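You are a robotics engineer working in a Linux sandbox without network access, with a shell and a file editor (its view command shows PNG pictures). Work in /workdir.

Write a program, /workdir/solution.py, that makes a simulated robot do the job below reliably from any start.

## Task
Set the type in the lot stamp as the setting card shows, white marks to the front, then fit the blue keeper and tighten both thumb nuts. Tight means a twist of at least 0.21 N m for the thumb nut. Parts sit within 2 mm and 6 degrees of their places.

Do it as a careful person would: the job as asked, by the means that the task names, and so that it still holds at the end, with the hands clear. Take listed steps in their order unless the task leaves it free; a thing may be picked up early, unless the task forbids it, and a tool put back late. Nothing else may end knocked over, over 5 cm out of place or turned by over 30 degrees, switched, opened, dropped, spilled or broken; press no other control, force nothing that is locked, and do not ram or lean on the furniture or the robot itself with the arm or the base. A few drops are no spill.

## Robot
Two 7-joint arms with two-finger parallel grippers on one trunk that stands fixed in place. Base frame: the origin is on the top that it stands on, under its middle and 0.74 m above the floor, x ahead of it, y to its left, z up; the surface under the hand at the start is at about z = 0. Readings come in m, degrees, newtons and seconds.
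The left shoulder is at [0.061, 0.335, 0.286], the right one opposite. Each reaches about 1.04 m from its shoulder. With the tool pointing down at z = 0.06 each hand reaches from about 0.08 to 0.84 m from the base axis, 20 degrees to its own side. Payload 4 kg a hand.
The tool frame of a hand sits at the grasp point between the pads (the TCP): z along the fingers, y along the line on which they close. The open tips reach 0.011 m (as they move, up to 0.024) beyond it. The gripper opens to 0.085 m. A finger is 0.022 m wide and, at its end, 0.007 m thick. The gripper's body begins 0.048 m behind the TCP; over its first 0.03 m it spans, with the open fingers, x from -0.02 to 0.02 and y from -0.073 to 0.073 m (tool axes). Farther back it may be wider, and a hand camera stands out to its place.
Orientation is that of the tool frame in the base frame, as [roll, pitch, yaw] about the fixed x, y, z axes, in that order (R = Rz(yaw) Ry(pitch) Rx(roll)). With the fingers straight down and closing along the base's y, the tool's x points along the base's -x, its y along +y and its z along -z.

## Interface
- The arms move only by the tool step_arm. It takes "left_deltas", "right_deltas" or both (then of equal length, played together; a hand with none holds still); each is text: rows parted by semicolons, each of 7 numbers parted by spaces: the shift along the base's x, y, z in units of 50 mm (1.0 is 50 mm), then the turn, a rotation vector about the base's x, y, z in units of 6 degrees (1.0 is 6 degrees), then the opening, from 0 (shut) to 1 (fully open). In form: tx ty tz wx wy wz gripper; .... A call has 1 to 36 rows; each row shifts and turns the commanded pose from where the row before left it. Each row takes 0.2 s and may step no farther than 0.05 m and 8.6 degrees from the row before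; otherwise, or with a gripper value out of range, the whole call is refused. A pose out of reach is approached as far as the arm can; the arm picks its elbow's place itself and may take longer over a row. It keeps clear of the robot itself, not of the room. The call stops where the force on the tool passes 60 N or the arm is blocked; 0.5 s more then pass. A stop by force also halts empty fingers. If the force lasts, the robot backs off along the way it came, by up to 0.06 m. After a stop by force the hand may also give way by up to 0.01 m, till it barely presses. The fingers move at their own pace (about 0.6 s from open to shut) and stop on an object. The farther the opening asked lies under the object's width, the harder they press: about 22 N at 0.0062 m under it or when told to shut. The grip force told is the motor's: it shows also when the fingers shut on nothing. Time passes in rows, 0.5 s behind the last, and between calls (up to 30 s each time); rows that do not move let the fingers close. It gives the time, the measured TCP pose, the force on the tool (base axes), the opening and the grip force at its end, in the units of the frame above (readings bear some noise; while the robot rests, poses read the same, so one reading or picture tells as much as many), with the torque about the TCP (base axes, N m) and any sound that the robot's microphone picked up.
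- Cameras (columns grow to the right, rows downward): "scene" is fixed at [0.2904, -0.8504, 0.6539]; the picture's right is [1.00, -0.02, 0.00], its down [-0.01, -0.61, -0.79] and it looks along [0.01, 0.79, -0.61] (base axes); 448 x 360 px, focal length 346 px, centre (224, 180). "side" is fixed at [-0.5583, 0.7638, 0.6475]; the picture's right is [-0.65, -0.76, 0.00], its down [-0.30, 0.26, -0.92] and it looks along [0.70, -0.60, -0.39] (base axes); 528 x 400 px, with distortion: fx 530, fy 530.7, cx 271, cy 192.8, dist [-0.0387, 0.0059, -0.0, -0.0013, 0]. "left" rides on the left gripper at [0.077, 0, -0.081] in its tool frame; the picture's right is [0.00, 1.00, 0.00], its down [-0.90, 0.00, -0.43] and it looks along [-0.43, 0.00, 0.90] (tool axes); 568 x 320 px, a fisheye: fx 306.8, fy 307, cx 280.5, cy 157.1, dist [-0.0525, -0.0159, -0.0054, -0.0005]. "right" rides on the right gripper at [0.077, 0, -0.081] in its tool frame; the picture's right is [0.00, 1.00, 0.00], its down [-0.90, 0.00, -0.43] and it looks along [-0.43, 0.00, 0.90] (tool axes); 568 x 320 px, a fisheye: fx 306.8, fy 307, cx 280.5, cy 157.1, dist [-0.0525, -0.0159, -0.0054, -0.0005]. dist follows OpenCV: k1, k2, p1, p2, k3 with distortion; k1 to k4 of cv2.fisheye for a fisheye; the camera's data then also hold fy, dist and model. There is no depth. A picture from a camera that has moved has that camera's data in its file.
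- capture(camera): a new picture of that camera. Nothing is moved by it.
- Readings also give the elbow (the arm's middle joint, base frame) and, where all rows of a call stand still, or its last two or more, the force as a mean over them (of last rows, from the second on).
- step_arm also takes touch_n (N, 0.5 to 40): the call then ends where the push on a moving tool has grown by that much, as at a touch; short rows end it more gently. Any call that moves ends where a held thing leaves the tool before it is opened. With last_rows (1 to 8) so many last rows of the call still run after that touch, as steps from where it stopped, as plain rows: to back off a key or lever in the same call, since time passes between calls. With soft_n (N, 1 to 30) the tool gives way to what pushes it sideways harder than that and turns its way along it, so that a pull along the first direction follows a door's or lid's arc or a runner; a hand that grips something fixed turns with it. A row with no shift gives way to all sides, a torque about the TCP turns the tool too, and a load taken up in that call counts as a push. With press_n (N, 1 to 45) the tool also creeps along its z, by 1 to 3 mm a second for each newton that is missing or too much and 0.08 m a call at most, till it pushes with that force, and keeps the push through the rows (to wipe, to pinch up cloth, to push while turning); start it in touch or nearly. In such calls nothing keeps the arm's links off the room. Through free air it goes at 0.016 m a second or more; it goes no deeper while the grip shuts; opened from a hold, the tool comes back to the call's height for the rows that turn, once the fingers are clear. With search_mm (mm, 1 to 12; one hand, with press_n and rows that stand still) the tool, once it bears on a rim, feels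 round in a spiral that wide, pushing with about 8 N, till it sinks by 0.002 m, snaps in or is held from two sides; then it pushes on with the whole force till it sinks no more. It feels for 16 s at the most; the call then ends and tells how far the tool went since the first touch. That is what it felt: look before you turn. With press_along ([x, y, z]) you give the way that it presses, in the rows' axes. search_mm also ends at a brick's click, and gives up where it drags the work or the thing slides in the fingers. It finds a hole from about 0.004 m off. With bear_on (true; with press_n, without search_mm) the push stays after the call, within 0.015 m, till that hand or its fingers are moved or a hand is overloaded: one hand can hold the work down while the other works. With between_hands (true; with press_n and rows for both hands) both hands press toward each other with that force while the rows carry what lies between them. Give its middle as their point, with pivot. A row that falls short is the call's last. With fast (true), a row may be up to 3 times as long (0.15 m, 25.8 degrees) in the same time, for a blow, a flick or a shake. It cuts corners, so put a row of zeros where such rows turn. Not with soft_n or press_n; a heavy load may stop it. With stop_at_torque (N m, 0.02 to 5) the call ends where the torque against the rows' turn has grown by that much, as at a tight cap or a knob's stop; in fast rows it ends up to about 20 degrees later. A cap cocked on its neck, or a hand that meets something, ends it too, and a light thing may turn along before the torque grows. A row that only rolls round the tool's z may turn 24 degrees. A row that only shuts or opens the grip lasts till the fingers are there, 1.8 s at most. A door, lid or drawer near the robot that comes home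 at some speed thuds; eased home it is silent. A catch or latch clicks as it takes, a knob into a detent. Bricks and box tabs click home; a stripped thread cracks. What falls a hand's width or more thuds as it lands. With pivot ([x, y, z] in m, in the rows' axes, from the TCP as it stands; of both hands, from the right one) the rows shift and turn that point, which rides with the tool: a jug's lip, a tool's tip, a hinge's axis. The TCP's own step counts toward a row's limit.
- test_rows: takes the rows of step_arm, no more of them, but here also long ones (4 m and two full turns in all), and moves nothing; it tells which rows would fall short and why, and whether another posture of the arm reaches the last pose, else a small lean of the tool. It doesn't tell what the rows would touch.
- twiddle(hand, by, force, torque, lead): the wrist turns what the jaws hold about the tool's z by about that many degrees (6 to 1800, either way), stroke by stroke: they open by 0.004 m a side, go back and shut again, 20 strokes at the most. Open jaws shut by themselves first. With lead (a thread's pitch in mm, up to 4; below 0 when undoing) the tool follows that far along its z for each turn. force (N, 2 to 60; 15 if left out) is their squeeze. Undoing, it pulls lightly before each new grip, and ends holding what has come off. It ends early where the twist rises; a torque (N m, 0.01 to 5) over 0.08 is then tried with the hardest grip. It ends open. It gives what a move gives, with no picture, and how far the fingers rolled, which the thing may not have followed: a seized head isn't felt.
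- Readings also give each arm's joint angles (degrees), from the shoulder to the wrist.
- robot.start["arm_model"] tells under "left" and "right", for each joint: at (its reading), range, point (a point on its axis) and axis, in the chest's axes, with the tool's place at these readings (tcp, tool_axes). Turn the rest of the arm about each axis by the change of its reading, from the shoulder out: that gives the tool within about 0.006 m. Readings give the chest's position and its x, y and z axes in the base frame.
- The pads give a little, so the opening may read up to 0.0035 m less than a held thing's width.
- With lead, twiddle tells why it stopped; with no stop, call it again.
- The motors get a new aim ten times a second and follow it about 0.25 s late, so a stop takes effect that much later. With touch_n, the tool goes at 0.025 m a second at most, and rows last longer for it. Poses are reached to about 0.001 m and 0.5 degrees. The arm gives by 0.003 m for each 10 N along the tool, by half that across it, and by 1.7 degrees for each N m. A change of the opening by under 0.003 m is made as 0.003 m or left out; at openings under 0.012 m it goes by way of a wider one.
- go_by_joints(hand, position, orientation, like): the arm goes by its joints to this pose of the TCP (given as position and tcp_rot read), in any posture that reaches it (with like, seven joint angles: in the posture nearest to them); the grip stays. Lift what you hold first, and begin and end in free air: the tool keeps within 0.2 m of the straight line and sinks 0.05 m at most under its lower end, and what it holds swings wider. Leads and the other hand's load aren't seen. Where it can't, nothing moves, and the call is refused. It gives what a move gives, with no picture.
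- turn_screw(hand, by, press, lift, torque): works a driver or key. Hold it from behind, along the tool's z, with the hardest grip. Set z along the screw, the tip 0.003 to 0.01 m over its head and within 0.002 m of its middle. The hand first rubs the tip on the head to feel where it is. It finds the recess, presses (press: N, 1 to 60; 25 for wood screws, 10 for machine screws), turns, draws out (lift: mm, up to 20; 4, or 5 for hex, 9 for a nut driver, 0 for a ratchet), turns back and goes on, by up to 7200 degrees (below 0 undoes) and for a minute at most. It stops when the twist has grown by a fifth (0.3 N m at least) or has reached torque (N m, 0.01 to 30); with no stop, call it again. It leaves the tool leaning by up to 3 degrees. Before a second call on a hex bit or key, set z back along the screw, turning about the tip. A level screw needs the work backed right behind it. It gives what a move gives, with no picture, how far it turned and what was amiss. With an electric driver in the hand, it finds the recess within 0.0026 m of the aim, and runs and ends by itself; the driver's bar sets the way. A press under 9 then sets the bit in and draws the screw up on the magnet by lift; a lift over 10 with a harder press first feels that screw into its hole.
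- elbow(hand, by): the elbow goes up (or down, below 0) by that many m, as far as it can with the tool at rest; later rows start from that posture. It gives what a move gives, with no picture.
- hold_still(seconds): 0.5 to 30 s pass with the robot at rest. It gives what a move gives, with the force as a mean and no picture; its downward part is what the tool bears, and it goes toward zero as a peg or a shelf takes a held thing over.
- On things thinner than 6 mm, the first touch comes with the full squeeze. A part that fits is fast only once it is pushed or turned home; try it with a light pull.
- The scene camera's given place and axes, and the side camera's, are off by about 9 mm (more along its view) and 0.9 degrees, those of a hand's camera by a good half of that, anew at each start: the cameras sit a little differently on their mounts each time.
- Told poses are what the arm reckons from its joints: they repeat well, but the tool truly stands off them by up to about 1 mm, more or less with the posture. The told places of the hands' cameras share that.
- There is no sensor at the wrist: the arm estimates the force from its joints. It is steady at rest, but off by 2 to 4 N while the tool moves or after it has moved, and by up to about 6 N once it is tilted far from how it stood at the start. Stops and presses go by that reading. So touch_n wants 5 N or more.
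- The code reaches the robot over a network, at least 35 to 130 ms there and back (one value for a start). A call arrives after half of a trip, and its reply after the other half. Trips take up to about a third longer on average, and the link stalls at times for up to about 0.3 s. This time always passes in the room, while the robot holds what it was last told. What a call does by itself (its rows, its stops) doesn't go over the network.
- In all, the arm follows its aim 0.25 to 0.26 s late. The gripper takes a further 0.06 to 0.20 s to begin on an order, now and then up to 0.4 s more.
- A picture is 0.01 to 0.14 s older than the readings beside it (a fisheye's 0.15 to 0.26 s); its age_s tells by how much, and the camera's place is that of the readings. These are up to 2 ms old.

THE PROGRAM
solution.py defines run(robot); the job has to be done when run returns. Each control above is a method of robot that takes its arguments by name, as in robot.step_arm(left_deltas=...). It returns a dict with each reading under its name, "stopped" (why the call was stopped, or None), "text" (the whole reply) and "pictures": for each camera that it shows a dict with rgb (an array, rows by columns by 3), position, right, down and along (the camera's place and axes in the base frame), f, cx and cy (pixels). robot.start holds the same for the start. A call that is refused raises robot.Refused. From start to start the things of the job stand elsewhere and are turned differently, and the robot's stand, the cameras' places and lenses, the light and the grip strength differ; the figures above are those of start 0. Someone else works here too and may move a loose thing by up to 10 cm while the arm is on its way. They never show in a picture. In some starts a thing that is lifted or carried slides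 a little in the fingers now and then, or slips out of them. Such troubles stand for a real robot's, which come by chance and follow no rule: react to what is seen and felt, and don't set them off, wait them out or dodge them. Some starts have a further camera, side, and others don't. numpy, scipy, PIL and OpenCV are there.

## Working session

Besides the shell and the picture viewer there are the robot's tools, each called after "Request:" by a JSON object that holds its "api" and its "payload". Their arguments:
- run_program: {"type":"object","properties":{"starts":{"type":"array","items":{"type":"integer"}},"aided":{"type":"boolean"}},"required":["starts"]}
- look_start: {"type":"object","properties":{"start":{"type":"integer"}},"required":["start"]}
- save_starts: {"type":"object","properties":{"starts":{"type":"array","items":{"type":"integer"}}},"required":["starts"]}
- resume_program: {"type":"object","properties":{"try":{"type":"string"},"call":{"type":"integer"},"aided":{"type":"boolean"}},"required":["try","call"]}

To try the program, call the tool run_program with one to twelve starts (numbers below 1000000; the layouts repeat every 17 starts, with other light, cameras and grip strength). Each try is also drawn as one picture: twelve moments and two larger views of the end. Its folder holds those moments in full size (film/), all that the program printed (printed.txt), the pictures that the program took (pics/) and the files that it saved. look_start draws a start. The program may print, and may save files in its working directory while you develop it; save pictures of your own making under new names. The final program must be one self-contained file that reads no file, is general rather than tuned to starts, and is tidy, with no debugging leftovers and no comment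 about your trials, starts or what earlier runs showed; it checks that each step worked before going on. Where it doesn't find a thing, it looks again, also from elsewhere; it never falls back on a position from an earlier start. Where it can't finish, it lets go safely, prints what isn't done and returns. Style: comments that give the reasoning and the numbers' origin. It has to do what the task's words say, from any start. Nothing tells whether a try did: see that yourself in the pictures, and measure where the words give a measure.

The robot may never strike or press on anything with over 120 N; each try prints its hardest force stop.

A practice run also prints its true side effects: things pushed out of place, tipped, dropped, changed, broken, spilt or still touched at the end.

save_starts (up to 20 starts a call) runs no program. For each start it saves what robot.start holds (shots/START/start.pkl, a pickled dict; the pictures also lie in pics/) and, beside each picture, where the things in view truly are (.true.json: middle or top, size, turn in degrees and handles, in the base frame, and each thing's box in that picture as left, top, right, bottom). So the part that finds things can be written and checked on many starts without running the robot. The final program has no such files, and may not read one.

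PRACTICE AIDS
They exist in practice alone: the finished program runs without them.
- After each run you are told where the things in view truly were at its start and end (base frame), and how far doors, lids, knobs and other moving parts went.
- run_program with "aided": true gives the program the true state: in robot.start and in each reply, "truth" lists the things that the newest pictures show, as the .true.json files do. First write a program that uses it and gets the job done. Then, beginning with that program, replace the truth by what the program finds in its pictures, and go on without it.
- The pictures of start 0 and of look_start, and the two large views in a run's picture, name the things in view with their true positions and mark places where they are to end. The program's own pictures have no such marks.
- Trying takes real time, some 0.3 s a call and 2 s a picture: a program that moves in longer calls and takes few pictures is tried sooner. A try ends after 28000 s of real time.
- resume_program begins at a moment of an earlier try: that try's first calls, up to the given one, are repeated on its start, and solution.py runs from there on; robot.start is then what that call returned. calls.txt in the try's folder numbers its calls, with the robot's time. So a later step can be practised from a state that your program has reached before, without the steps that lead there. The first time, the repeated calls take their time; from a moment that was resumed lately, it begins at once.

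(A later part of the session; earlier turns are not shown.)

```bash
cd /workdir && cat src/30_arm.py src/40_room.py
```

```text
# --------------------------------------------------------------------------
# One arm: kinematics, routes and moves
# --------------------------------------------------------------------------

JOINT_MARGIN = 4.0      # degrees that a planned way keeps from every joint's end
LOW, HIGH = 0.125, 0.36  # TCP heights: a held part clears the studs; the hand clears the card
CROSSING_GAP = 0.015    # what the hand and its load keep from everything while crossing


def pointing_down(position, like):
    """The tool at position, fingers straight down and closing the same way as in like."""
    yaw = np.degrees(np.arctan2(like[1, 1], like[0, 1])) + 90
    return flat(*position[:2], yaw, position[2]) @ DOWN


class Arm:
    def __init__(self, room, name):
        self.room, self.name = room, name
        start = room.robot.start
        model = start["arm_model"][name]
        chest = pose(start["chest position"], np.array(start["chest axes"]).T)
        self.zero = np.radians(model["at"])
        self.limits = np.radians(model["range"])
        # Near a straight wrist, joints 5 and 7 flip round and end at their stops.
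        self.limits[5, 0] = np.radians(8)
        self.pivots = carry(chest, model["point"])
        self.axes = np.array(model["axis"]) @ chest[:3, :3].T
        self.axes /= norm(self.axes, axis=1, keepdims=True)
        self.rest_tool = chest @ pose(model["tcp"], np.array(model["tool_axes"]).T)
        self.foot = self.pivots[0] * (1, 1, 0)

        self.mount = inverse(self.tool) @ camera_pose(start["pictures"][name])
        self.mount_error = np.eye(4)
        self.mount_doubt = 0.008    # how far the fingers may be from their place in a picture
        self.aim = self.tool        # the commanded pose
        self.fixes = 1              # how many readings that is a mean of
        self.grip = FULL_OPENING    # the opening last asked for
        self.load = None            # the part that it holds,
        self.hold = None            # that part's frame in the tool's,
        self.load_width = None      # the opening when it was gripped,
        self.load_origin = None     # and its frame then
        self.way_back = []          # from where it has stepped aside to
        self.dead_ends = []         # poses that it has tried for in vain
        self.calibrated = False     # whether its camera's true place has been found

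    def reading(self, what):
        return self.room.readings[f"{self.name}_{what}"]

    @property
    def tool(self):
        angles = Rotation.from_euler("xyz", self.reading("tcp_rot"), degrees=True)
        return pose(self.reading("position"), angles.as_matrix())

    @property
    def joints(self):
        return np.radians(self.reading("joint angles"))

    @property
    def opening(self):
        return self.reading("grip_width")

    # ---- kinematics

    def forward(self, joints):
        """The tool's pose, the Jacobian and the joints' places."""
        frame, pivots, axes = np.eye(4), [], []
        for pivot, axis, angle in zip(self.pivots, self.axes, joints - self.zero):
            pivots.append(frame[:3, :3] @ pivot + frame[:3, 3])
            axes.append(frame[:3, :3] @ axis)
            rotation = rotation_of(axis * angle)
            frame = frame @ pose(pivot - rotation @ pivot, rotation)
        tool, pivots, axes = frame @ self.rest_tool, np.array(pivots), np.array(axes)
        return tool, np.vstack([np.cross(axes, tool[:3, 3] - pivots).T, axes.T]), pivots

    def follow(self, joints, path):
        """Joint angles along a path. The arm's controller takes the least joint motion for
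        each step, and so does this; None if it loses the path."""
        trace, start = [], self.forward(joints)[0]
        for end in path:
            for goal in between(start, end, 0.05, 15):
                for _ in range(6):
                    tool, jacobian, _ = self.forward(joints)
                    error = np.concatenate(difference(tool, goal))
                    if norm(error) < 0.001:
                        break
                    joints = joints + jacobian.T @ np.linalg.solve(
                        jacobian @ jacobian.T + 1e-4 * np.eye(6), error)
                else:
                    return None
                trace.append(joints)
            start = end
        return np.array(trace)

    def margin(self, trace):
        """The least room, in degrees, that any joint has along a trace."""
        if trace is None:
            return -np.inf
        links = np.array([self.forward(joints)[2][2:6] for joints in trace[::-3]])
        # 0.06 m: the links' radius and a little.
        if min((wall.distance(links).min() for wall in self.room.walls), default=1) < 0.06:
            return -np.inf
        # The wrist may bend either way. The elbow's stretched end leaves the arm stiff and
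        # slow, so it counts half.
        trace = np.where(np.arange(7) == 5, np.abs(trace), trace)
        low, high = trace - self.limits[:, 0], self.limits[:, 1] - trace
        low[:, 3] /= 2
        return np.degrees(min(low.min(), high.min()))

    def posture(self, path):
        """Joint angles for a path's first pose from which the arm can follow the rest,
        elbow up if that will do; None if there are none."""
        wrist = carry(path[0], (0, 0, -0.31))
        shoulder = self.pivots[1]
        # The wrist's centre is 0.31 m behind the TCP; the links are 0.42 and 0.31 m long.
        for goal in path:
            if not 0.24 < norm(carry(goal, (0, 0, -0.31)) - shoulder) < 0.735:
                return None
        bearing = np.arctan2(*(wrist - shoulder)[1::-1])
        best, best_margin = None, JOINT_MARGIN
        for swivel in (0, -35, 35, -70, 70):
            seed = np.radians([0, 30, swivel, 90, 0, 60, 0.0])
            place = self.forward(seed)[2][5] - shoulder
            seed[0] = (bearing - np.arctan2(place[1], place[0])) * self.axes[0, 2]
            # Roll the hand first, so that the other joints need not help with that.
            tool = self.forward(seed)[0]
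            seed[6] = difference(tool, path[0])[1] @ self.forward(seed)[1][3:, 6]
            trace = self.follow(seed, path[:1])
            if trace is None:
                continue
            joints = (trace[-1] + np.pi) % (2 * np.pi) - np.pi
            margin = self.margin(self.follow(joints, path))
            if margin > best_margin:
                best, best_margin = joints, margin
            if best_margin > 10:
                break
        return best

    # ---- routes

    def clearance(self, poses, opening=None, ignore=(), loaded=True):
        """The least distance between the hand, at these poses, and the room's things."""
        points = hand_points(round(self.opening if opening is None else opening, 3))
        if self.load is not None and loaded:
            points = np.vstack([points, carry(self.hold, self.load.shape.points[::3])])
        return self.room.clearance(np.array([carry(p, points) for p in poses]), ignore)

    def crossings(self, start, end):
        """Ways from one raised pose to another: turning either way round, on an arc about the
        arm's foot (which keeps the reach even) or straight, tilted or held upright."""
        closing = [np.degrees(np.arctan2(p[1, 1], p[0, 1])) for p in (start, end)]
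        short = (closing[1] - closing[0] + 180) % 360 - 180
        upright = [pointing_down(p[:3, 3], p) for p in (start, end)]
        for (first, last), arc, yaw in itertools.product(
                ((start, end), upright), (True, False), (short, short - np.copysign(360, short))):
            move, spin = difference(first, pose(last[:3, 3], turn(Z, -yaw)[:3, :3] @ last[:3, :3]))
            a, b = (complex(*(p[:2, 3] - self.foot[:2])) for p in (first, last))
            count = int(max(norm(move) / 0.04, abs(yaw) / 20, np.degrees(norm(spin)) / 15)) + 1
            way = [first]
            for share in np.arange(1, count + 1) / count:
                step = advance(first, move * share, spin * share)
                step[:3, :3] = turn(Z, yaw * share)[:3, :3] @ step[:3, :3]
                if arc:
                    spot = (abs(a) + (abs(b) - abs(a)) * share) * np.exp(
                        1j * (np.angle(a) + np.angle(b / a) * share))
                    step[:2, 3] = self.foot[:2] + (spot.real, spot.imag)
                way.append(step)
            yield [start, *way, end]

    def route(self, target, paths=((),), margin=JOINT_MARGIN):
        """A way up, across and down to target, after which one of the paths can follow."""
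        here, tested = self.tool, 0
        for height in (LOW, 0.16, 0.22, HIGH):
            up, over = (at_height(p, max(height, p[2, 3])) for p in (here, target))
            # Next to the trunk the way's ends are themselves closer than the usual gap.
            gap = np.clip(self.clearance([up, over]) - 0.002, 0.003, CROSSING_GAP)
            for way in self.crossings(up, over):
                if self.clearance(way) < gap:
                    continue
                trace = self.follow(self.joints, way + [target])
                # The first steps only leave the place where the arm already is.
                if trace is None or self.margin(trace[min(3, len(trace) - 1):]) < margin:
                    continue
                if all(self.margin(self.follow(trace[-1], [target, *path])) < margin
                       for path in paths):
                    continue
                if self.passes(way + [target, *paths[0][:1]]):
                    return way + [target]
                tested += 1
                if tested == 5:
                    return None
        return None

    def passes(self, path):
        """Whether the robot itself finds the whole path in reach and clear of its own parts."""
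        ends = path[:1] + path[1:-6][::len(path) // 26 + 1] + path[1:][-6:]
        return "fall short" not in self.room.ask("test_rows", **self.text(self.steps(ends)))["text"]

    def travel(self, target, onward=(), further=()):
        """Go to target over the things on the bench, by way of a new posture if need be.
        That must do for the onward pose, and should do for one of the further paths too."""
        self.claim(target[:3, 3])
        for paths in filter(None, ([[*onward, *path] for path in further], [onward])):
            way = self.route(target, paths)
            for remedy in (self.come_back, self.lift_elbow,
                           functools.partial(self.new_posture, target, paths)):
                if way is None and remedy():
                    way = self.route(target, paths)
            if way:
                self.way_back = []
                self.go(way, stride=0.025 if self.load else 0.045)
                return
        self.dead_ends.append([target, *onward][-1])
        raise Trouble(f"the {self.name} arm finds no way to {target[:3, 3].round(3)}")

    def claim(self, *spots):
        """Have the other arm leave room for this one to go to these spots."""
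        self.room.worker = self
        for other in self.room.arms:
            if other is not self:
                other.make_way(self, [self.tool[:3, 3], *spots])

    def lift_elbow(self):
        """The elbow drifts sideways from move to move; tells whether it had to be set up."""
        raised, swivel = np.degrees(self.joints[1:3])
        # With the upper arm near upright there is no telling which way is up for the elbow.
        if raised < 20 or not 25 < abs(swivel) < 120:
            return False
        self.call("elbow", by=0.3)
        return True

    def come_back(self):
        """Retrace the way by which the arm stepped aside; tells whether there was one."""
        way, self.way_back = self.way_back, []
        if way:
            self.claim(*(step[:3, 3] for step in way[::3]))
            self.go(way, stride=0.045, strict=False)
        return bool(way)

    def new_posture(self, target, paths):
        """Take up a posture that suits target and one of the paths from there; tells whether it
        did. It is only done high over the middle of the bench, where the swing meets nothing."""
        way = carry(self.room.chase.frame, (0, -0.12, 0)) - self.foot
        hub = self.foot + 0.42 * way / norm(way) + HIGH * Z
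        postures = (self.posture([target, *path]) for path in paths)
        joints = next((joints for joints in postures if joints is not None), None)
        way = next(self.crossings(at_height(target, LOW), pointing_down(hub, target)))
        trace = None if joints is None else self.follow(joints, way)
        if trace is None:
            return False
        # The last joint only rolls the hand. Asked for a roll near its stop, the robot would
        # choose a posture of its own.
        joints = np.r_[trace[-1, :6], np.clip(trace[-1, 6], -2.5, 2.5)]
        if self.margin(joints[None]) < JOINT_MARGIN:
            return False
        self.claim(hub, target[:3, 3])
        ways = (self.route(pointing_down(hub, turn(Z, change) @ self.tool), margin=margin)
                for margin in (JOINT_MARGIN, -15) for change in (0, 45, -45, 90, -90, 180))
        way = next(filter(None, ways), None)
        if way is None:
            return False
        self.go(way, stride=0.03, strict=False)
        return norm(self.tool[:3, 3] - hub) < 0.08 and self.swing(joints)

    def swing(self, joints, halvings=2):
        """Go by the joints; tells whether it did. What is refused whole may do in halves."""
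        tool = self.forward(joints)[0]
        angles = Rotation.from_matrix(tool[:3, :3]).as_euler("xyz", degrees=True)
        try:
            reply = self.call("go_by_joints", position=tool[:3, 3].tolist(),
                              orientation=angles.tolist(), like=np.degrees(joints).tolist())
        except Trouble:
            return halvings > 0 and all(self.swing(end, halvings - 1)
                                        for end in ((self.joints + joints) / 2, joints))
        return not reply["stopped"]

    def make_way(self, worker, spots):
        """Get out of the way if the other arm needs room to reach these spots."""
        spots = [*spots, *carry(self.room.chase.frame, [(x, 0, 0) for x in STUDS])]
        lane = np.vstack([np.linspace(worker.foot, spot, 12) for spot in spots])[:, :2]

        def gap(hand, elbow=None):
            # Each hand reaches out up to 0.11 m with its camera, so 0.34 m leaves plenty. An
            # elbow is slimmer; when it is up, it stands a third of the way out to the hand.
            elbow = (2 * self.foot + hand) / 3 if elbow is None else elbow
            return min(norm(lane - hand[:2], axis=1).min(),
                       norm(lane - elbow[:2], axis=1).min() + 0.08, 0.34)

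        if gap(self.tool[:3, 3]) < 0.28 or self.tool[2, 3] <= LOW:
            self.step_aside(gap)
        hand = self.tool[:3, 3]
        if gap(hand, self.reading("elbow")) < min(gap(hand) - 0.02, 0.25):
            self.call("elbow", by=0.3)

    def step_aside(self, gap):
        """Swing round, high up, to the place with the widest gap."""
        here = self.tool
        bearing = np.degrees(np.arctan2(*(here[:3, 3] - self.foot)[1::-1]))
        # At 0.4 m the upper arm stays off the upright, where joints 1 and 3 trade places.
        places = [(carry(flat(*self.foot[:2], angle), (radius, 0, HIGH)), angle - bearing, radius)
                  for angle in range(-120, 121, 15) for radius in (0.4, 0.28)]
        places.sort(key=lambda place: (-gap(place[0]), -place[2], abs(place[1])))
        for place, swing, _ in places:
            if gap(place) < gap(here[:3, 3]) + 0.03 and here[2, 3] > HIGH - 0.05:
                return
            for change in (swing, swing + 90, swing - 90):
                target = pointing_down(place, turn(Z, change) @ here)
                way = self.clearance([target]) > 0.03 and self.route(target)
                if way:
                    self.way_back = way[-2::-1] + self.way_back
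                    self.go(way, stride=0.045)
                    return

    # ---- moves

    def steps(self, poses):
        return [np.concatenate(difference(a, b)) for a, b in zip([self.aim, *poses], poses)]

    def text(self, steps):
        """Steps (shift, rotation vector) as the argument that step_arm takes."""
        rows = [[*step[:3] / 0.05, *np.degrees(step[3:]) / 6, self.grip / FULL_OPENING]
                for step in steps]
        return {f"{self.name}_deltas": ";".join(" ".join(f"{v:.5f}" for v in r) for r in rows)}

    def call(self, control, **arguments):
        """One of the robot's own routines; where it leaves the commanded pose is not told."""
        reply = self.room.ask(control, hand=self.name, **arguments)
        self.aim, self.fixes = self.tool, 1
        return reply

    def play(self, steps, **options):
        """Send steps; gives the reason if the robot stopped them.

        Rows count from the commanded pose, round which the joints stick and slip by 0.3 mm.
        So that pose is kept by dead reckoning and as a running mean over the readings."""
        for first in range(0, len(steps), 36):
            batch = steps[first:first + 36]
            stopped = self.room.ask("step_arm", **self.text(batch), **options)["stopped"]
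            for step in batch:
                self.aim = advance(self.aim, step[:3], step[3:])
            move, spin = difference(self.aim, self.tool)
            if stopped or norm(move) > 0.0015 or norm(spin) > 0.02:
                self.fixes = 0
            if np.any(batch) or not self.fixes:
                self.fixes = min(self.fixes + 1, 5)
                self.aim = advance(self.aim, move / self.fixes, spin / self.fixes)
            if stopped and self.load and "left the tool" in stopped:
                raise Trouble(f"the {self.load.name} has slipped out of the fingers")
            if stopped:
                return stopped
        return None

    def line(self, path, stride, swing=8):
        """Steps along straight lines through the poses of path."""
        return self.steps([step for start, end in zip([self.aim, *path], path)
                           for step in between(start, end, stride, swing)])

    def go(self, path, stride=0.02, strict=True):
        """Through the poses of path, in free air."""
        # A reading taken under load is off by the arm's give, and so is the move after it.
        for way in (path, path[-1:]):
            stopped = self.play(self.line(way, stride))
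            move, spin = difference(self.tool, path[-1])
            if stopped or norm(move) < 0.002 and norm(spin) < 0.03:
                break
        if stopped or strict and (norm(move) > 0.004 or norm(spin) > 0.04):
            raise Trouble(f"the {self.name} arm did not arrive: {stopped or 'it fell short'}")

    def feel(self, path, force, stride=0.002):
        """Through the poses of path till the push has grown by force; tells whether it did.
        The stop comes 0.25 s late, which at 2 mm a row adds another 8 N."""
        return self.play(self.line(path, stride, 2), touch_n=force) is not None

        self.grip = opening
        self.play([np.zeros(6)] * 3)

    def look(self):
        """A picture at rest: the fisheye's are up to 0.26 s old."""
        self.room.ask("hold_still", seconds=0.6)
        picture = self.room.ask("capture", camera=self.name)["pictures"][self.name]
        return View(picture, self, self.opening)


# --------------------------------------------------------------------------
# What is known of the bench
# --------------------------------------------------------------------------

class Room:
    def __init__(self, robot):
        self.robot, self.readings = robot, dict(robot.start)
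        self.walls = []         # tall things that the arm's links must miss too
        self.things = []        # the parts on the bench
        self.chase = None
        self.fitted = {}        # the parts that are in the stamp, with their frames in its frame
        self.overview = []      # pictures from high up
        self.worker = None      # the arm that moved last
        self.arms = [Arm(self, "left"), Arm(self, "right")]
        # As the hand cameras show it: a plate on a pedestal, a mast that leans back from
        # that, and the columns that the arms stand on.
        self.trunk = Thing(Shape(
            [((-0.12, -0.03, 0.088), (0.075, 0.03, 0.109)),
             ((-0.3, -0.025, 0.1), (0.03, 0.025, 0.8))],
            [(0, 0, 0.049, 0, 0.09)] + [(*arm.foot[:2], 0.052, 0, 0.29) for arm in self.arms]),
            np.eye(4))

    def ask(self, control, **arguments):
        """Call the robot and keep its newest readings."""
        try:
            reply = getattr(self.robot, control)(**arguments)
        except self.robot.Refused as refusal:
            raise Trouble(f"{control} was refused: {refusal}") from None
        self.readings.update(reply)
        return reply

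    @property
    def hands(self):
        """The arms that can be used, the one at work first."""
        arms = [arm for arm in self.arms if arm.calibrated] or self.arms
        return sorted(arms, key=lambda arm: arm is not self.worker)

    def forget(self, part):
        self.things = [thing for thing in self.things if thing is not part]

    def note(self, part, frame):
        """The part is at rest there. A nut is the same either way up."""
        self.forget(part)
        upturned = part.shape is NUT and lean(frame) > 135
        part.frame = frame @ shift(z=NUT_HEIGHT) @ turn(X, 180) if upturned else frame
        self.things.append(part)

    def chase_looks(self, frame):
        """The chase's outline, its finer edges and what hides them, if it is at frame.
        Once the row is full its pockets mislead, and once the keeper is on, that is what shows."""
        inside = [Thing(part.shape, frame @ local) for part, local in self.fitted.items()
                  if part.shape is not KEEPER]
        if len(self.fitted) > len(POCKETS):
            return COVERED_CHASE, COVERED_CHASE, inside
        return CHASE_OUTLINE, CHASE if len(inside) < len(POCKETS) else FULL_CHASE, inside

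    def move_chase(self, frame):
        """The chase stands loose, and what is fitted goes with it."""
        self.chase.frame = frame
        for part, local in self.fitted.items():
            part.frame = frame @ local

    @property
    def obstacles(self):
        return [self.trunk, *self.walls, *self.things]

    def around(self, part):
        """The things that are near enough to hide some of a part."""
        return [thing for thing in self.obstacles
                if thing is not part and thing.distance(part.middle) < 0.15]

    def clearance(self, points, ignore=()):
        """The least distance of the points from the bench and what stands on it."""
        points = points.reshape(-1, 3)
        # The bench is level and flat, so a millimetre and a half over it is as good as five.
        lowest = points[:, 2].min()
        least = lowest + 0.0036 if lowest > 0.0014 else 0.0
        least = min(least, self.trunk.distance(points).min() - 0.012)
        for wall in self.walls:
            least = min(least, wall.distance(points).min() - 0.003)
        low = points[points[:, 2] < STUD_TOP + 0.04]
        for thing in self.things:
            near = low[norm(low[:, :2] - thing.middle[:2], axis=1) < thing.shape.radius + 0.04]
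            if len(near) and thing not in ignore:
                least = min(least, thing.distance(near).min())
        return least
```

```bash
cd /workdir && cat src/50_survey.py
```

```text
# --------------------------------------------------------------------------
# Looking round
# --------------------------------------------------------------------------

FRONT, LEFT, RIGHT, BACK = -90, 180, 0, 90      # sides of the chase, as yaws in its frame
# From 0.44 m a picture takes in about 1 m along the bench and 0.4 m across it. The first
# four of these points (chase's frame) cover the bench; the rest see behind things.
STATIONS = [(0, 0.12), (-0.25, -0.08), (0, -0.2), (0.3, -0.08),
            (0.35, 0.12), (-0.35, 0.12), (0.4, -0.25), (-0.4, -0.25)]
WALL = 0.33     # the bench's back wall is 0.36 m behind the chase's middle


def observe(room, point, distance, sides=(FRONT, RIGHT, LEFT, BACK), tilts=(20, 5), arms=None):
    """A picture of a point from that far off, with the camera on the first of these sides
    of the hand that an arm can manage; None if none can."""
    for arm in arms or room.hands:
        for side, tilt in itertools.product(sides, tilts):
            attitude = turn(Z, heading(room.chase.frame) + side) @ DOWN @ turn(Y, tilt)
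            # Aim 6 degrees off the picture's middle, away from the fingers.
            camera = attitude @ arm.mount @ turn(X, 6)
            tool = shift(*(point - camera[:3, 3] - distance * camera[:3, 2])) @ attitude
            if (tool[2, 3] < LOW - 0.02 or arm.clearance([tool], FULL_OPENING) < CROSSING_GAP
                    or arm.posture([tool]) is None):
                continue
            try:
                arm.grip = arm.grip if arm.load else FULL_OPENING
                arm.travel(tool)
            except Trouble:
                continue
            return arm.look()
    return None


def look_down(room, point, sides=(FRONT, RIGHT, LEFT, BACK)):
    view = observe(room, point * (1, 1, 0), 0.44, sides)
    room.overview += [view] if view else []


def search(room, what, finder, stations=STATIONS[4:] + STATIONS):
    """What finder makes of the overview; while that is nothing, add to the overview."""
    for index, station in enumerate([*stations, None]):
        found = finder(room.overview) if room.overview else None
        if found:
            return found
        if station is not None:
            sides = (FRONT, RIGHT, LEFT, BACK) if index < 4 else (RIGHT, LEFT, BACK, FRONT)
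            look_down(room, carry(room.chase.frame, (*station, 0)), sides)
    raise Trouble(f"cannot find {what}")


def find_chase(room):
    """Till the chase is found nothing is known of the room, so the hands look from over
    their own places: raised, then tilted and turned about the wrist."""
    for arm in room.arms:
        arm.go([at_height(arm.tool, max(HIGH, arm.tool[2, 3]))], stride=0.04, strict=False)
    views = {arm: [] for arm in room.arms}
    for step in (np.eye(4), turn(Y, 25), turn(Y, -25) @ turn(Z, 60), turn(Z, -120)):
        for arm in room.arms:
            arm.go([arm.tool @ shift(z=-0.31) @ step @ shift(z=0.31)], stride=0.04, strict=False)
            views[arm].append(arm.look())
            # The whole chase gives a contrast over 0.8, parts of the card up to 0.6.
            for contrast, frame in find_bars(views[arm], GREY, (0.280, 0.056), CHASE_TOP)[:1]:
                if contrast > 0.75:
                    # Its front is the side that faces the robot.
                    frame = frame @ turn(Z, 180 * (frame[:3, 1] @ frame[:3, 3] < 0))
                    room.chase = Thing(CHASE, frame, "chase")
                    room.things.append(room.chase)
                    return
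    raise Trouble("cannot find the chase")


def card_guesses(room, views):
    """Where the views show the strip of paper along the card's lower edge, mat in front of it."""
    yaws = [heading(room.chase.frame) + change for change in range(-30, 31, 2)]
    bars = find_bars(views, GREY, (0.420, 0.024), 0.006, yaws, open_back=True)
    return [fit(CARD, frame @ shift(y=-0.012) @ CARD_STANCE, views,
                loose(0.01, 0.01, 0.01, 1, 1, 1), (6, 4, 2))[0]
            for contrast, frame in bars[:1] if contrast > 0.78]


def chase_guesses(room, views):
    """Where the chase was thought to be and, if the views show its top, where that is."""
    if len(room.fitted) > len(POCKETS):
        bars = find_bars(views, BLUE, (0.276, KEEPER_WIDTH), KEEPER_TOP)
    else:
        bars = find_bars(views, GREY, (0.280, 0.056), CHASE_TOP)
    frames = [frame for contrast, frame in bars[:1] if contrast > 0.6 - 0.3 * bool(room.fitted)]
    return [room.chase.frame] + [aligned(frame, room.chase.frame) for frame in frames]


def aligned(frame, other):
    """The frame of a thing that looks the same from both ends, turned the way of another."""
    return frame @ turn(Z, 180 * (frame[:3, 0] @ other[:3, 0] < 0))


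def calibrate_camera(room, arm):
    """From views of the empty chase. An arm whose camera cannot be made to fit is not used."""
    views = [view for view in room.overview if view.arm is arm]
    for near in (0.22, 0.25):
        # Only views from far apart tell a turn of the camera from a turn of the chase.
        for side, x, distance in ((LEFT, 0, near + 0.04), (FRONT, -0.1, near), (FRONT, 0.1, near),
                                  (RIGHT, 0, near)):
            point = carry(room.chase.frame, (x, 0, CHASE_TOP))
            looks = (observe(room, point, distance + more, (side,), (0, 15), [arm])
                     for more in (0, 0.08))
            views += itertools.islice(filter(None, looks), 1)
        if len(views) < 3:
            continue
        frame, support = calibrate(arm, chase_guesses(room, views)[-1], views)
        if support > 0.75:
            room.move_chase(frame)
            arm.calibrated, arm.mount_doubt = True, 0.0012
            return
        arm.mount_error = np.eye(4)


def read_card(room, card):
    """The sign for each pocket, from the card's row "from the front"; None for a spacer."""
    for distance, tilts in ((0.30, (-15, 0)), (0.36, (0, 15)), (0.42, (-10, 15)), (0.33, (0, 15))):
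        middle = carry(card.frame, (0, FRONT_ROW + 0.04, 0))
        view = observe(room, middle, distance, (FRONT,), tilts)
        if view is None:
            continue
        # The signs' strokes can pass for the cells' edges, so the fit starts all along a cell.
        fits = [fit(CARD, guess @ shift(x), [view], loose(0.01, 0.01, 0.01, 2, 2, 2),
                    (8, 5, 3, 1.5)) for guess in [card.frame, *card_guesses(room, [view])]
                for x in (0, -0.007, 0.007, -0.014, 0.014)]
        frame, support = max(fits, key=lambda result: result[1])
        if support > 0.8:
            card.frame = frame
            ends = [(x, FRONT_ROW + y, 0) for x in CELLS for y in (-0.018, 0.018)]
            if view.sees(carry(frame, ends)).all():
                return [card_glyph(view, frame @ shift(x, FRONT_ROW)) for x in CELLS]
    raise Trouble("cannot read the setting card")


def find_holders(room):
    """Add the wooden holders that the overview shows and that are not yet known."""
    holders = []
    for contrast, frame in find_bars(room.overview, WOOD, (0.206, 0.040), HOLDER_TOP):
        known = any(thing.shape is HOLDER and apart(thing.frame, frame) < 0.05
                    for thing in room.things)
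        # A holder with its type gives over 0.65, a wooden bench's edge about 0.4.
        if contrast > 0.55 and not known:
            frame, _ = fit(HOLDER, aligned(frame, room.chase.frame), room.overview,
                           loose(0.005, 0.005, yaw=2), (4, 2, 1.5))
            holders.append(Thing(HOLDER, frame, "holder"))
    room.things += holders
    return holders


def confirm(room, part, view, reaches=(6, 4, 2.5, 1.5), spread=loose(0.003, 0.003, yaw=4),
            least=0.4):
    """Fit a resting part anew, in a view from close by; tells whether it is still there.
    Half the edges of type are black on black, so little support will do for it."""
    others = room.around(part)
    frame, support = fit(part.shape, part.frame, [view], spread, reaches, others,
                         pose(part.middle))
    if support < max(least, 0.65 * (part.shape is KEEPER)):
        return False
    if likeness(part, frame, [view], others) < 0.5:
        return False
    part.frame = frame
    return True


def find_front(room, piece, views):
    """Turn the frame of a standing piece of type the way that its white mark shows. While the
    views show neither its front nor its back, more are added."""
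    front = heading(inverse(room.chase.frame) @ piece.frame) + FRONT
    for side in (front, front + 180, None):
        evidence = marking(piece.frame, views, room.around(piece))
        piece.tumbled = abs(evidence) < 0.05
        if not piece.tumbled:
            piece.frame = piece.frame @ turn(Z, 180 * (evidence < 0))
            return
        if side is not None:
            view = observe(room, piece.middle, 0.2, (side, side + 40, side - 40), (-25, -12, 0))
            views += [view] if view and confirm(room, piece, view) else []


def type_in(room, holder):
    """The pieces that stand in a holder, each with the pictures that show it."""
    point = carry(holder.frame, (0, 0, 0.035))
    # A slanting view from the front shows the marks, a steep one the faces.
    looks = [observe(room, point, 0.19, (FRONT,), (-25, -12)),
             observe(room, point, 0.21, (FRONT, RIGHT, LEFT), (12, 0))]
    views = list(filter(None, looks)) or list(room.overview)
    pieces = []
    for x in HOLDER_SEATS:
        frame = holder.frame @ shift(x, 0, HOLDER_FLOOR)
        core = carry(frame, [(a, b, 0.032) for a in (-0.003, 0.003) for b in (-0.003, 0.003)])
        if np.mean([view.paint(core, view.shows(GREY)) for view in views]) > 0:
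            frame, _ = fit(TYPE, frame, views, loose(0.002, 0.002, yaw=2), others=[holder])
            pieces.append(Thing(TYPE, frame, "piece of type"))
    room.things += pieces
    for piece in pieces:
        find_front(room, piece, views)
    return [(piece, views) for piece in pieces]


def find_type(room, glyphs):
    """The piece of type for each of the signs: the best pairing over all the pieces."""
    pieces = []

    def finder(_):
        for holder in find_holders(room):
            pieces.extend(type_in(room, holder))
        if len(pieces) < len(glyphs):
            return None
        scores = np.array([[max(resemblance(glyph, piece.frame @ turn(Z, way), views)
                                for way in (0, 180)[:1 + piece.tumbled])
                            for piece, views in pieces] for glyph in glyphs])
        signs, chosen = linear_sum_assignment(scores, maximize=True)
        if scores[signs, chosen].min() < 0.5:
            return None
        for sign, index in zip(signs, chosen):
            pieces[index][0].glyph = glyphs[sign]
        return [pieces[index][0] for index in chosen]

    return search(room, "all the type that the card asks for", finder)


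def find_keeper(room):
    def finder(views):
        # Its slot shows the mat, so the whole keeper gives a contrast of only 0.67.
        for contrast, frame in find_bars(views, BLUE, (0.276, KEEPER_WIDTH), KEEPER_THICK)[:1]:
            frame, support = fit(KEEPER, frame, views, loose(0.005, 0.005, yaw=3), (4, 2, 1.5))
            if contrast > 0.5 and support > 0.5:
                return [frame]
        return None

    return search(room, "the keeper", finder)[0]


def sightings(room, views, shape):
    """Places where the views show what may be a part of this shape that is not yet known,
    as (how clearly, pose), the clearest first."""
    if shape is KEEPER:
        return [(contrast, shift(z=0.03) @ frame)
                for contrast, frame in find_bars(views, BLUE, (0.276, KEEPER_WIDTH), 0.02)]
    points = lattice((0, 0), 0.7, 0.005, (0.012, 0.035, 0.06))
    points = carry(room.chase.frame, points[(points[:, 1] < WALL) & (points[:, 1] > -0.45)])
    images = [short_things(view, np.maximum(appearance(view, shape, room.things), 0)) for view in views]
    strength, found = blobs(views, images, points, [room.trunk, *room.walls]), []
    # A part gives 0.2 to 0.5; shadows, pockets and wood give up to 0.2.
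    while strength.max() > 0.1:
        peak = points[strength.argmax()]
        found.append((strength.max(), pose(peak)))
        strength[norm(points[:, :2] - peak[:2], axis=1) < 0.03] = 0
    return found


def study(room, shapes, place):
    """The part at a place, from close pictures of two or more sides; None if there is none."""
    point, size = place[:3, 3], shapes[0].radius
    known = [thing for thing in room.obstacles if thing.distance(point) < 0.13 + size]
    views, part, cover, support = [], None, 0, 0
    for arm, distance, side in itertools.product(room.hands, (0.2, 0.3),
                                                 (RIGHT, FRONT, LEFT, BACK)):
        view = observe(room, point, distance + size, (side,), (0, 15, -15, 35), [arm])
        if view is None or not view.sees(point[None], [room.trunk, *room.walls]).all():
            continue
        views.append(view)
        if len(views) > 1:
            part, cover, support = recognise(shapes, place, views, known)
            if cover < 0.15 or len(views) == 4:
                break
            # Two views do for a part that is plainly flat on the bench.
            plain = abs(part.shape.span(part.frame)[0]) < 0.0005 and lean(part.frame) % 90 < 0.5
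            if support > 0.72 and (plain or len(views) == 3):
                break
    # The product is over 0.3 for a real part; pockets and shadows make it 0.2 at most.
    return part if support > 0.55 and cover * support > 0.25 else None


def find_brass(room, spacers, nuts):
    """Add the brass parts that lie about, till there are so many spacers and nuts."""
    tried = []

    def finder(views):
        while True:
            brass = [thing for thing in room.things if thing.shape in (SPACER, NUT)]
            kinds = [thing.shape for thing in brass]
            if kinds.count(SPACER) >= spacers and kinds.count(NUT) >= nuts:
                return brass
            places = [place for strength, place in sightings(room, views, NUT) if strength > 0.15
                      and all(apart(place, other) > 0.01 for other in tried)]
            if not places:
                return None
            tried.append(places[0])
            part = study(room, (SPACER, NUT), places[0])
            if part:
                part.name = "thumb nut" if part.shape is NUT else "spacer"
                room.things.append(part)

    return search(room, "the spacers and the thumb nuts", finder)


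def survey(room):
    """Find everything. Gives the parts in the order of their fitting: the row, keeper, nuts."""
    find_chase(room)
    chase = room.chase.frame
    wall = Thing(Shape([((-2, WALL, 0), (2, 1, 2))]), chase, "wall")
    # Till the card is found, keep above its 0.27 m wherever it may stand.
    room.walls = [wall, Thing(Shape([((-0.45, 0.08, 0), (0.45, WALL, 0.28))]), chase)]
    main = room.worker = min(room.arms, key=lambda arm: norm(arm.foot - carry(chase, 0.05 * X)))
    for station in STATIONS[:4]:
        look_down(room, carry(chase, (*station, 0)))
    card = Thing(CARD, search(room, "the setting card", functools.partial(card_guesses, room))[0])
    room.walls = [wall, card]

    for arm in sorted(room.arms, key=lambda arm: arm is main):
        calibrate_camera(room, arm)
    if not any(arm.calibrated for arm in room.arms):
        raise Trouble("the cameras' pictures do not fit the chase")
    glyphs = read_card(room, card)
    keeper = Thing(KEEPER, find_keeper(room), "keeper")
    room.things.append(keeper)
    pieces = find_type(room, [glyph for glyph in glyphs if glyph is not None])
    brass = find_brass(room, len(glyphs) - len(pieces), len(STUDS))
    spacers, nuts = ([part for part in brass if part.shape is shape] for shape in (SPACER, NUT))
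    row = [(spacers if glyph is None else pieces).pop(0) for glyph in glyphs]
    return [*row, keeper, *nuts[:len(STUDS)]]
```

```bash
cd /workdir && cat src/60_grasp.py
```

```text
# --------------------------------------------------------------------------
# Ways to hold a part, and the choice between them
# --------------------------------------------------------------------------

PAD_HALF = 0.011        # half a finger's width
SLACK = 0.009           # how much wider than the part the jaws come down
TIP_GAP = 0.0016        # between fingertips and bench: the tool is within 1 mm of its reading
CHANGE_OF_HANDS = 2.0   # what it costs to call in the other arm; 10 degrees of lean cost 1


Grasp = collections.namedtuple("Grasp", "tool width")    # the tool's pose in the part's frame


def grasp_at(x, z, tilt, width):
    """The grasp with the fingertips' middle at (x, 0, z) of the part's frame. A positive tilt,
    about the closing line, raises the camera."""
    return Grasp(shift(x, 0, z) @ DOWN @ turn(Y, tilt) @ shift(z=-tip_reach(width)), width)


def kept_above(grasp, frame, level):
    """The grasp, drawn back till the fingertips' corners are above level with the part there."""
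    tool = frame @ grasp.tool
    corners = [(x, y, tip_reach(grasp.width)) for x in (-PAD_HALF, PAD_HALF)
               for y in (-grasp.width / 2 - 0.012, grasp.width / 2 + 0.012)]
    short = max(level - carry(tool, corners)[:, 2].min(), 0)
    return Grasp(inverse(frame) @ drawn_back(tool, short), grasp.width)


def setting_grasps(shape):
    """Grasps with which a part can be put in its final place."""
    if shape is NUT:
        # By its upper half: with the nut home, the turning fingers pass 3 mm over the type.
        return [grasp_at(0, 0.008, 0, NUT_WIDTH)]
    if shape is KEEPER:
        return [kept_above(grasp_at(0, 0, tilt, KEEPER_WIDTH), np.eye(4), TIP_GAP)
                for tilt in (0, -10, -20)]
    # Across the row, the camera over the pockets still empty. The fingers end 2.4 mm above
    # the chase and 2 mm short of the neighbour's shank, whose face is 10 mm from the middle.
    grasps = []
    for tilt in (0, -8, 8, -16, 16):
        x = PAD_HALF * (np.cos(np.radians(tilt)) + np.tan(np.radians(max(tilt, 0)))) - 0.008
        grasps.append(kept_above(grasp_at(x, 0, tilt, SHANK[1]), np.eye(4), 0.015))
    return grasps


def moving_grasps(shape):
    """Every grasp worth trying on a part that may lie anyhow: across it or from end to end,
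    from all round, at the pads' middle or nearer their edges, with the tips more or less deep."""
    turns = [turn(Z, side) for side in range(0, 360, {NUT: 30, KEEPER: 180}.get(shape, 90))]
    turns += [turn(X, 90), turn(X, -90)] * (shape in (TYPE, SPACER))
    aside = 0.03 if shape is KEEPER else 0.006
    for axes, tilt, x, depth in itertools.product(turns, range(0, 360, 15), (0, -aside, aside),
                                                  (0.006, 0)):
        width = round(np.ptp(shape.corners @ axes[:3, 1]), 3)
        yield Grasp(pose(shape.middle) @ axes @ turn(Y, tilt) @ DOWN
                    @ shift(x, 0, depth - tip_reach(width)), width)


def bite(shape, grasp):
    """The area, in square millimetres, over which each pad bears on the part."""
    pad = lattice((0, 0), PAD_HALF - 0.001, 0.002, [0])[:, [0, 2, 1]]
    pad += (tip_reach(grasp.width) - PAD_HALF) * Z
    return min(4 * (shape.distance(carry(grasp.tool, pad + y * Y)) < 0).sum()
               for y in (grasp.width / 2 - 0.001, 0.001 - grasp.width / 2))


def likenesses(shape):
    """The turns that leave a part looking the same."""
    if shape is TYPE:
        return [np.eye(4)]
    return [turn(Z, angle) for angle in range(0, 360, 30 if shape is NUT else 180)]


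def slant(tool):
    return 180 - lean(tool)


def drawn_back(tool, height):
    """The tool raised by height, within the plane of its pads."""
    up = Z - tool[2, 1] * tool[:3, 1]
    return pose(up * height / up[2]) @ tool


def overhead(tool, least=0.04):
    """The tool drawn back to the height at which it crosses the bench."""
    return drawn_back(tool, max(LOW - tool[2, 3], least))


class Move:
    """One arm takes a part with a grasp and puts it down at goal."""

    def __init__(self, arm, part, grasp, goal, cost=0.0):
        self.arm, self.part, self.grasp, self.goal = arm, part, grasp, goal
        self.pick, self.place = part.frame @ grasp.tool, goal @ grasp.tool
        self.cost = (cost + (slant(self.pick) + slant(self.place)) / 20
                     + CHANGE_OF_HANDS * (arm is not arm.room.worker))

    def crowding(self, tool):
        """The cost of the open hand's way down to a pose: the fingers need a millimetre of
        room and like five; the rest of the hand, whose size is less sure, likes twenty."""
        way = [drawn_back(tool, height) for height in (0, 0.01, 0.025, 0.045, 0.07)]
        gap = self.arm.clearance(way, self.grasp.width + SLACK, [self.part], loaded=False)
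        if gap < 0.001:
            return np.inf
        body = self.arm.room.clearance(carry(tool, HAND_BODY), [self.part])
        return 2 * max(0, 1 - gap / 0.005) + 2 * max(0, 1 - body / 0.02)

    def strain(self, tool):
        """The cost of the arm's coming down on a pose: the more the nearer that is to poses that
        it has failed at, and endless after two failures or out of reach."""
        doubt = sum(np.exp(-(norm(move) / 0.05) ** 2 - (norm(spin) / 0.7) ** 2)
                    for move, spin in (difference(end, tool) for end in self.arm.dead_ends))
        if doubt > 1.5 or self.arm.posture([overhead(tool), tool]) is None:
            return np.inf
        return 4 * doubt


def cheapest(moves, outlook=lambda goal: 0):
    """The cheapest of the moves that has room and is in reach; None if there is none. outlook
    tells the cost of what must follow. These tests are slow, so each is made only when a move's
    turn has come, and is then kept."""
    costs = {}
    queue = sorted((move.cost, index, 0) for index, move in enumerate(moves))
    while queue:
        cost, index, done = heapq.heappop(queue)
        move = moves[index]
        tool = move.place if done % 2 or move.arm.load else move.pick
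        # Room is a matter of a millimetre, reach of a centimetre.
        if done < 2:
            test, frame, key = move.crowding, tool, (move.grasp.width, *tool.round(4).flat)
        elif done < 4:
            test, frame, key = move.strain, tool, (move.arm, *tool.round(2).flat)
        elif done == 4:
            test, frame, key = outlook, move.goal, tuple(move.goal.flat)
        else:
            return move
        if key not in costs:
            costs[key] = test(frame)
        if costs[key] < np.inf:
            heapq.heappush(queue, (cost + costs[key], index, done + 1))
    return None


def direct_move(room, part, goal):
    """The easiest move that takes an upright part straight to its goal; None if there is none."""
    return cheapest([Move(arm, part, Grasp(same @ tool, width), goal @ inverse(same))
                     for arm in room.hands for tool, width in setting_grasps(part.shape)
                     for same in likenesses(part.shape)])


def free_spots(room, part):
    """Upright poses on the bench in front of the chase, with room for the hand all round:
    the best place, and the next best that lie well apart, each with four headings."""
    rated = []
    for x, y in itertools.product(np.arange(-0.2, 0.21, 0.04), np.arange(-0.26, -0.07, 0.02)):
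        spot = levelled(room.chase.frame @ shift(x, y))
        points = carry(spot, part.shape.corners) * (1, 1, 0) + 0.004 * Z
        points = np.linspace(points, points.mean(0), 8)
        gap = min(thing.distance(points).min() for thing in room.obstacles if thing is not part)
        reach = [norm(spot[:3, 3] - arm.foot) for arm in room.arms]
        # With the tool upright an arm works best from 0.3 to 0.6 m off its foot.
        awkward = sum(max(0.3 - r, r - 0.6, 0) for r in reach)
        if gap > 0.015:
            rated.append((20 * max(0.045 - gap, 0) + 3 * awkward + apart(spot, part.frame), spot))
    spots = []
    for _, spot in sorted(rated, key=lambda entry: entry[0]):
        if all(apart(spot, other) > 0.07 for other in spots):
            spots.append(spot)
    sides = (0, 180) if part.shape is KEEPER else (0, 90, 180, 270)
    return [spot @ turn(Z, side) for spot in spots[:3] for side in sides]


def on_bench(shape, attitude):
    """The frame of a shape that is turned like attitude and rests over the origin."""
    frame = pose(rotation=attitude[:3, :3]) @ shift(*-shape.middle)
    return shift(z=-shape.span(frame)[0]) @ frame


def bench_moves(room, part, attitudes, cost=0):
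    """The moves that put a part on a free spot in one of these attitudes."""
    shape, spots, moves = part.shape, free_spots(room, part), []
    floor = shape.span(part.frame)[0] + TIP_GAP
    picks = [kept_above(grasp, part.frame, floor) for grasp in moving_grasps(shape)
             if slant(part.frame @ grasp.tool) < 66]
    for attitude in attitudes:
        stance = on_bench(shape, attitude)
        for grasp in picks:
            if slant(stance @ grasp.tool) < 66:
                grasp = kept_above(grasp, stance, TIP_GAP)
                # The grasp that sets type bears on 130 square millimetres.
                area = bite(shape, grasp)
                moves += [Move(arm, part, grasp, spot @ stance, cost + 100 / area + rank / 20)
                          for rank, spot in enumerate(spots) for arm in room.hands if area >= 60]
    return moves


def detour(room, part, goal):
    """The easiest move that puts a part on a free spot, for a better grasp from there. Camera
    and wrist keep the hand within 35 degrees one way and 65 the other, so it turns a part by a
    quarter at most: one that is head down or hemmed in is first laid on its side."""
    standing = [np.eye(4), turn(X, 180)][:1 + (part.shape is NUT)]
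    lying = [turn(axis, way) for axis in (X, Y) for way in (90, -90) if part.shape is not KEEPER]

    def outlook(frame):
        last, cost = part.frame, 0
        for way in (0, 180)[:1 + (part.tumbled and lean(frame) < 10)]:
            room.note(part, frame @ turn(Z, way))
            if lean(part.frame) < 10:
                cost += 8 / (1 + part.tumbled) * (direct_move(room, part, goal) is None)
            else:
                cost += 20 * (cheapest(bench_moves(room, part, standing)) is None)
        room.note(part, last)
        return cost

    # Laying it down costs the move that stands it up again, which is 6 or more, and a risk.
    return cheapest(bench_moves(room, part, standing)
                    + bench_moves(room, part, lying, 20 if part.set_aside else 10), outlook)
```

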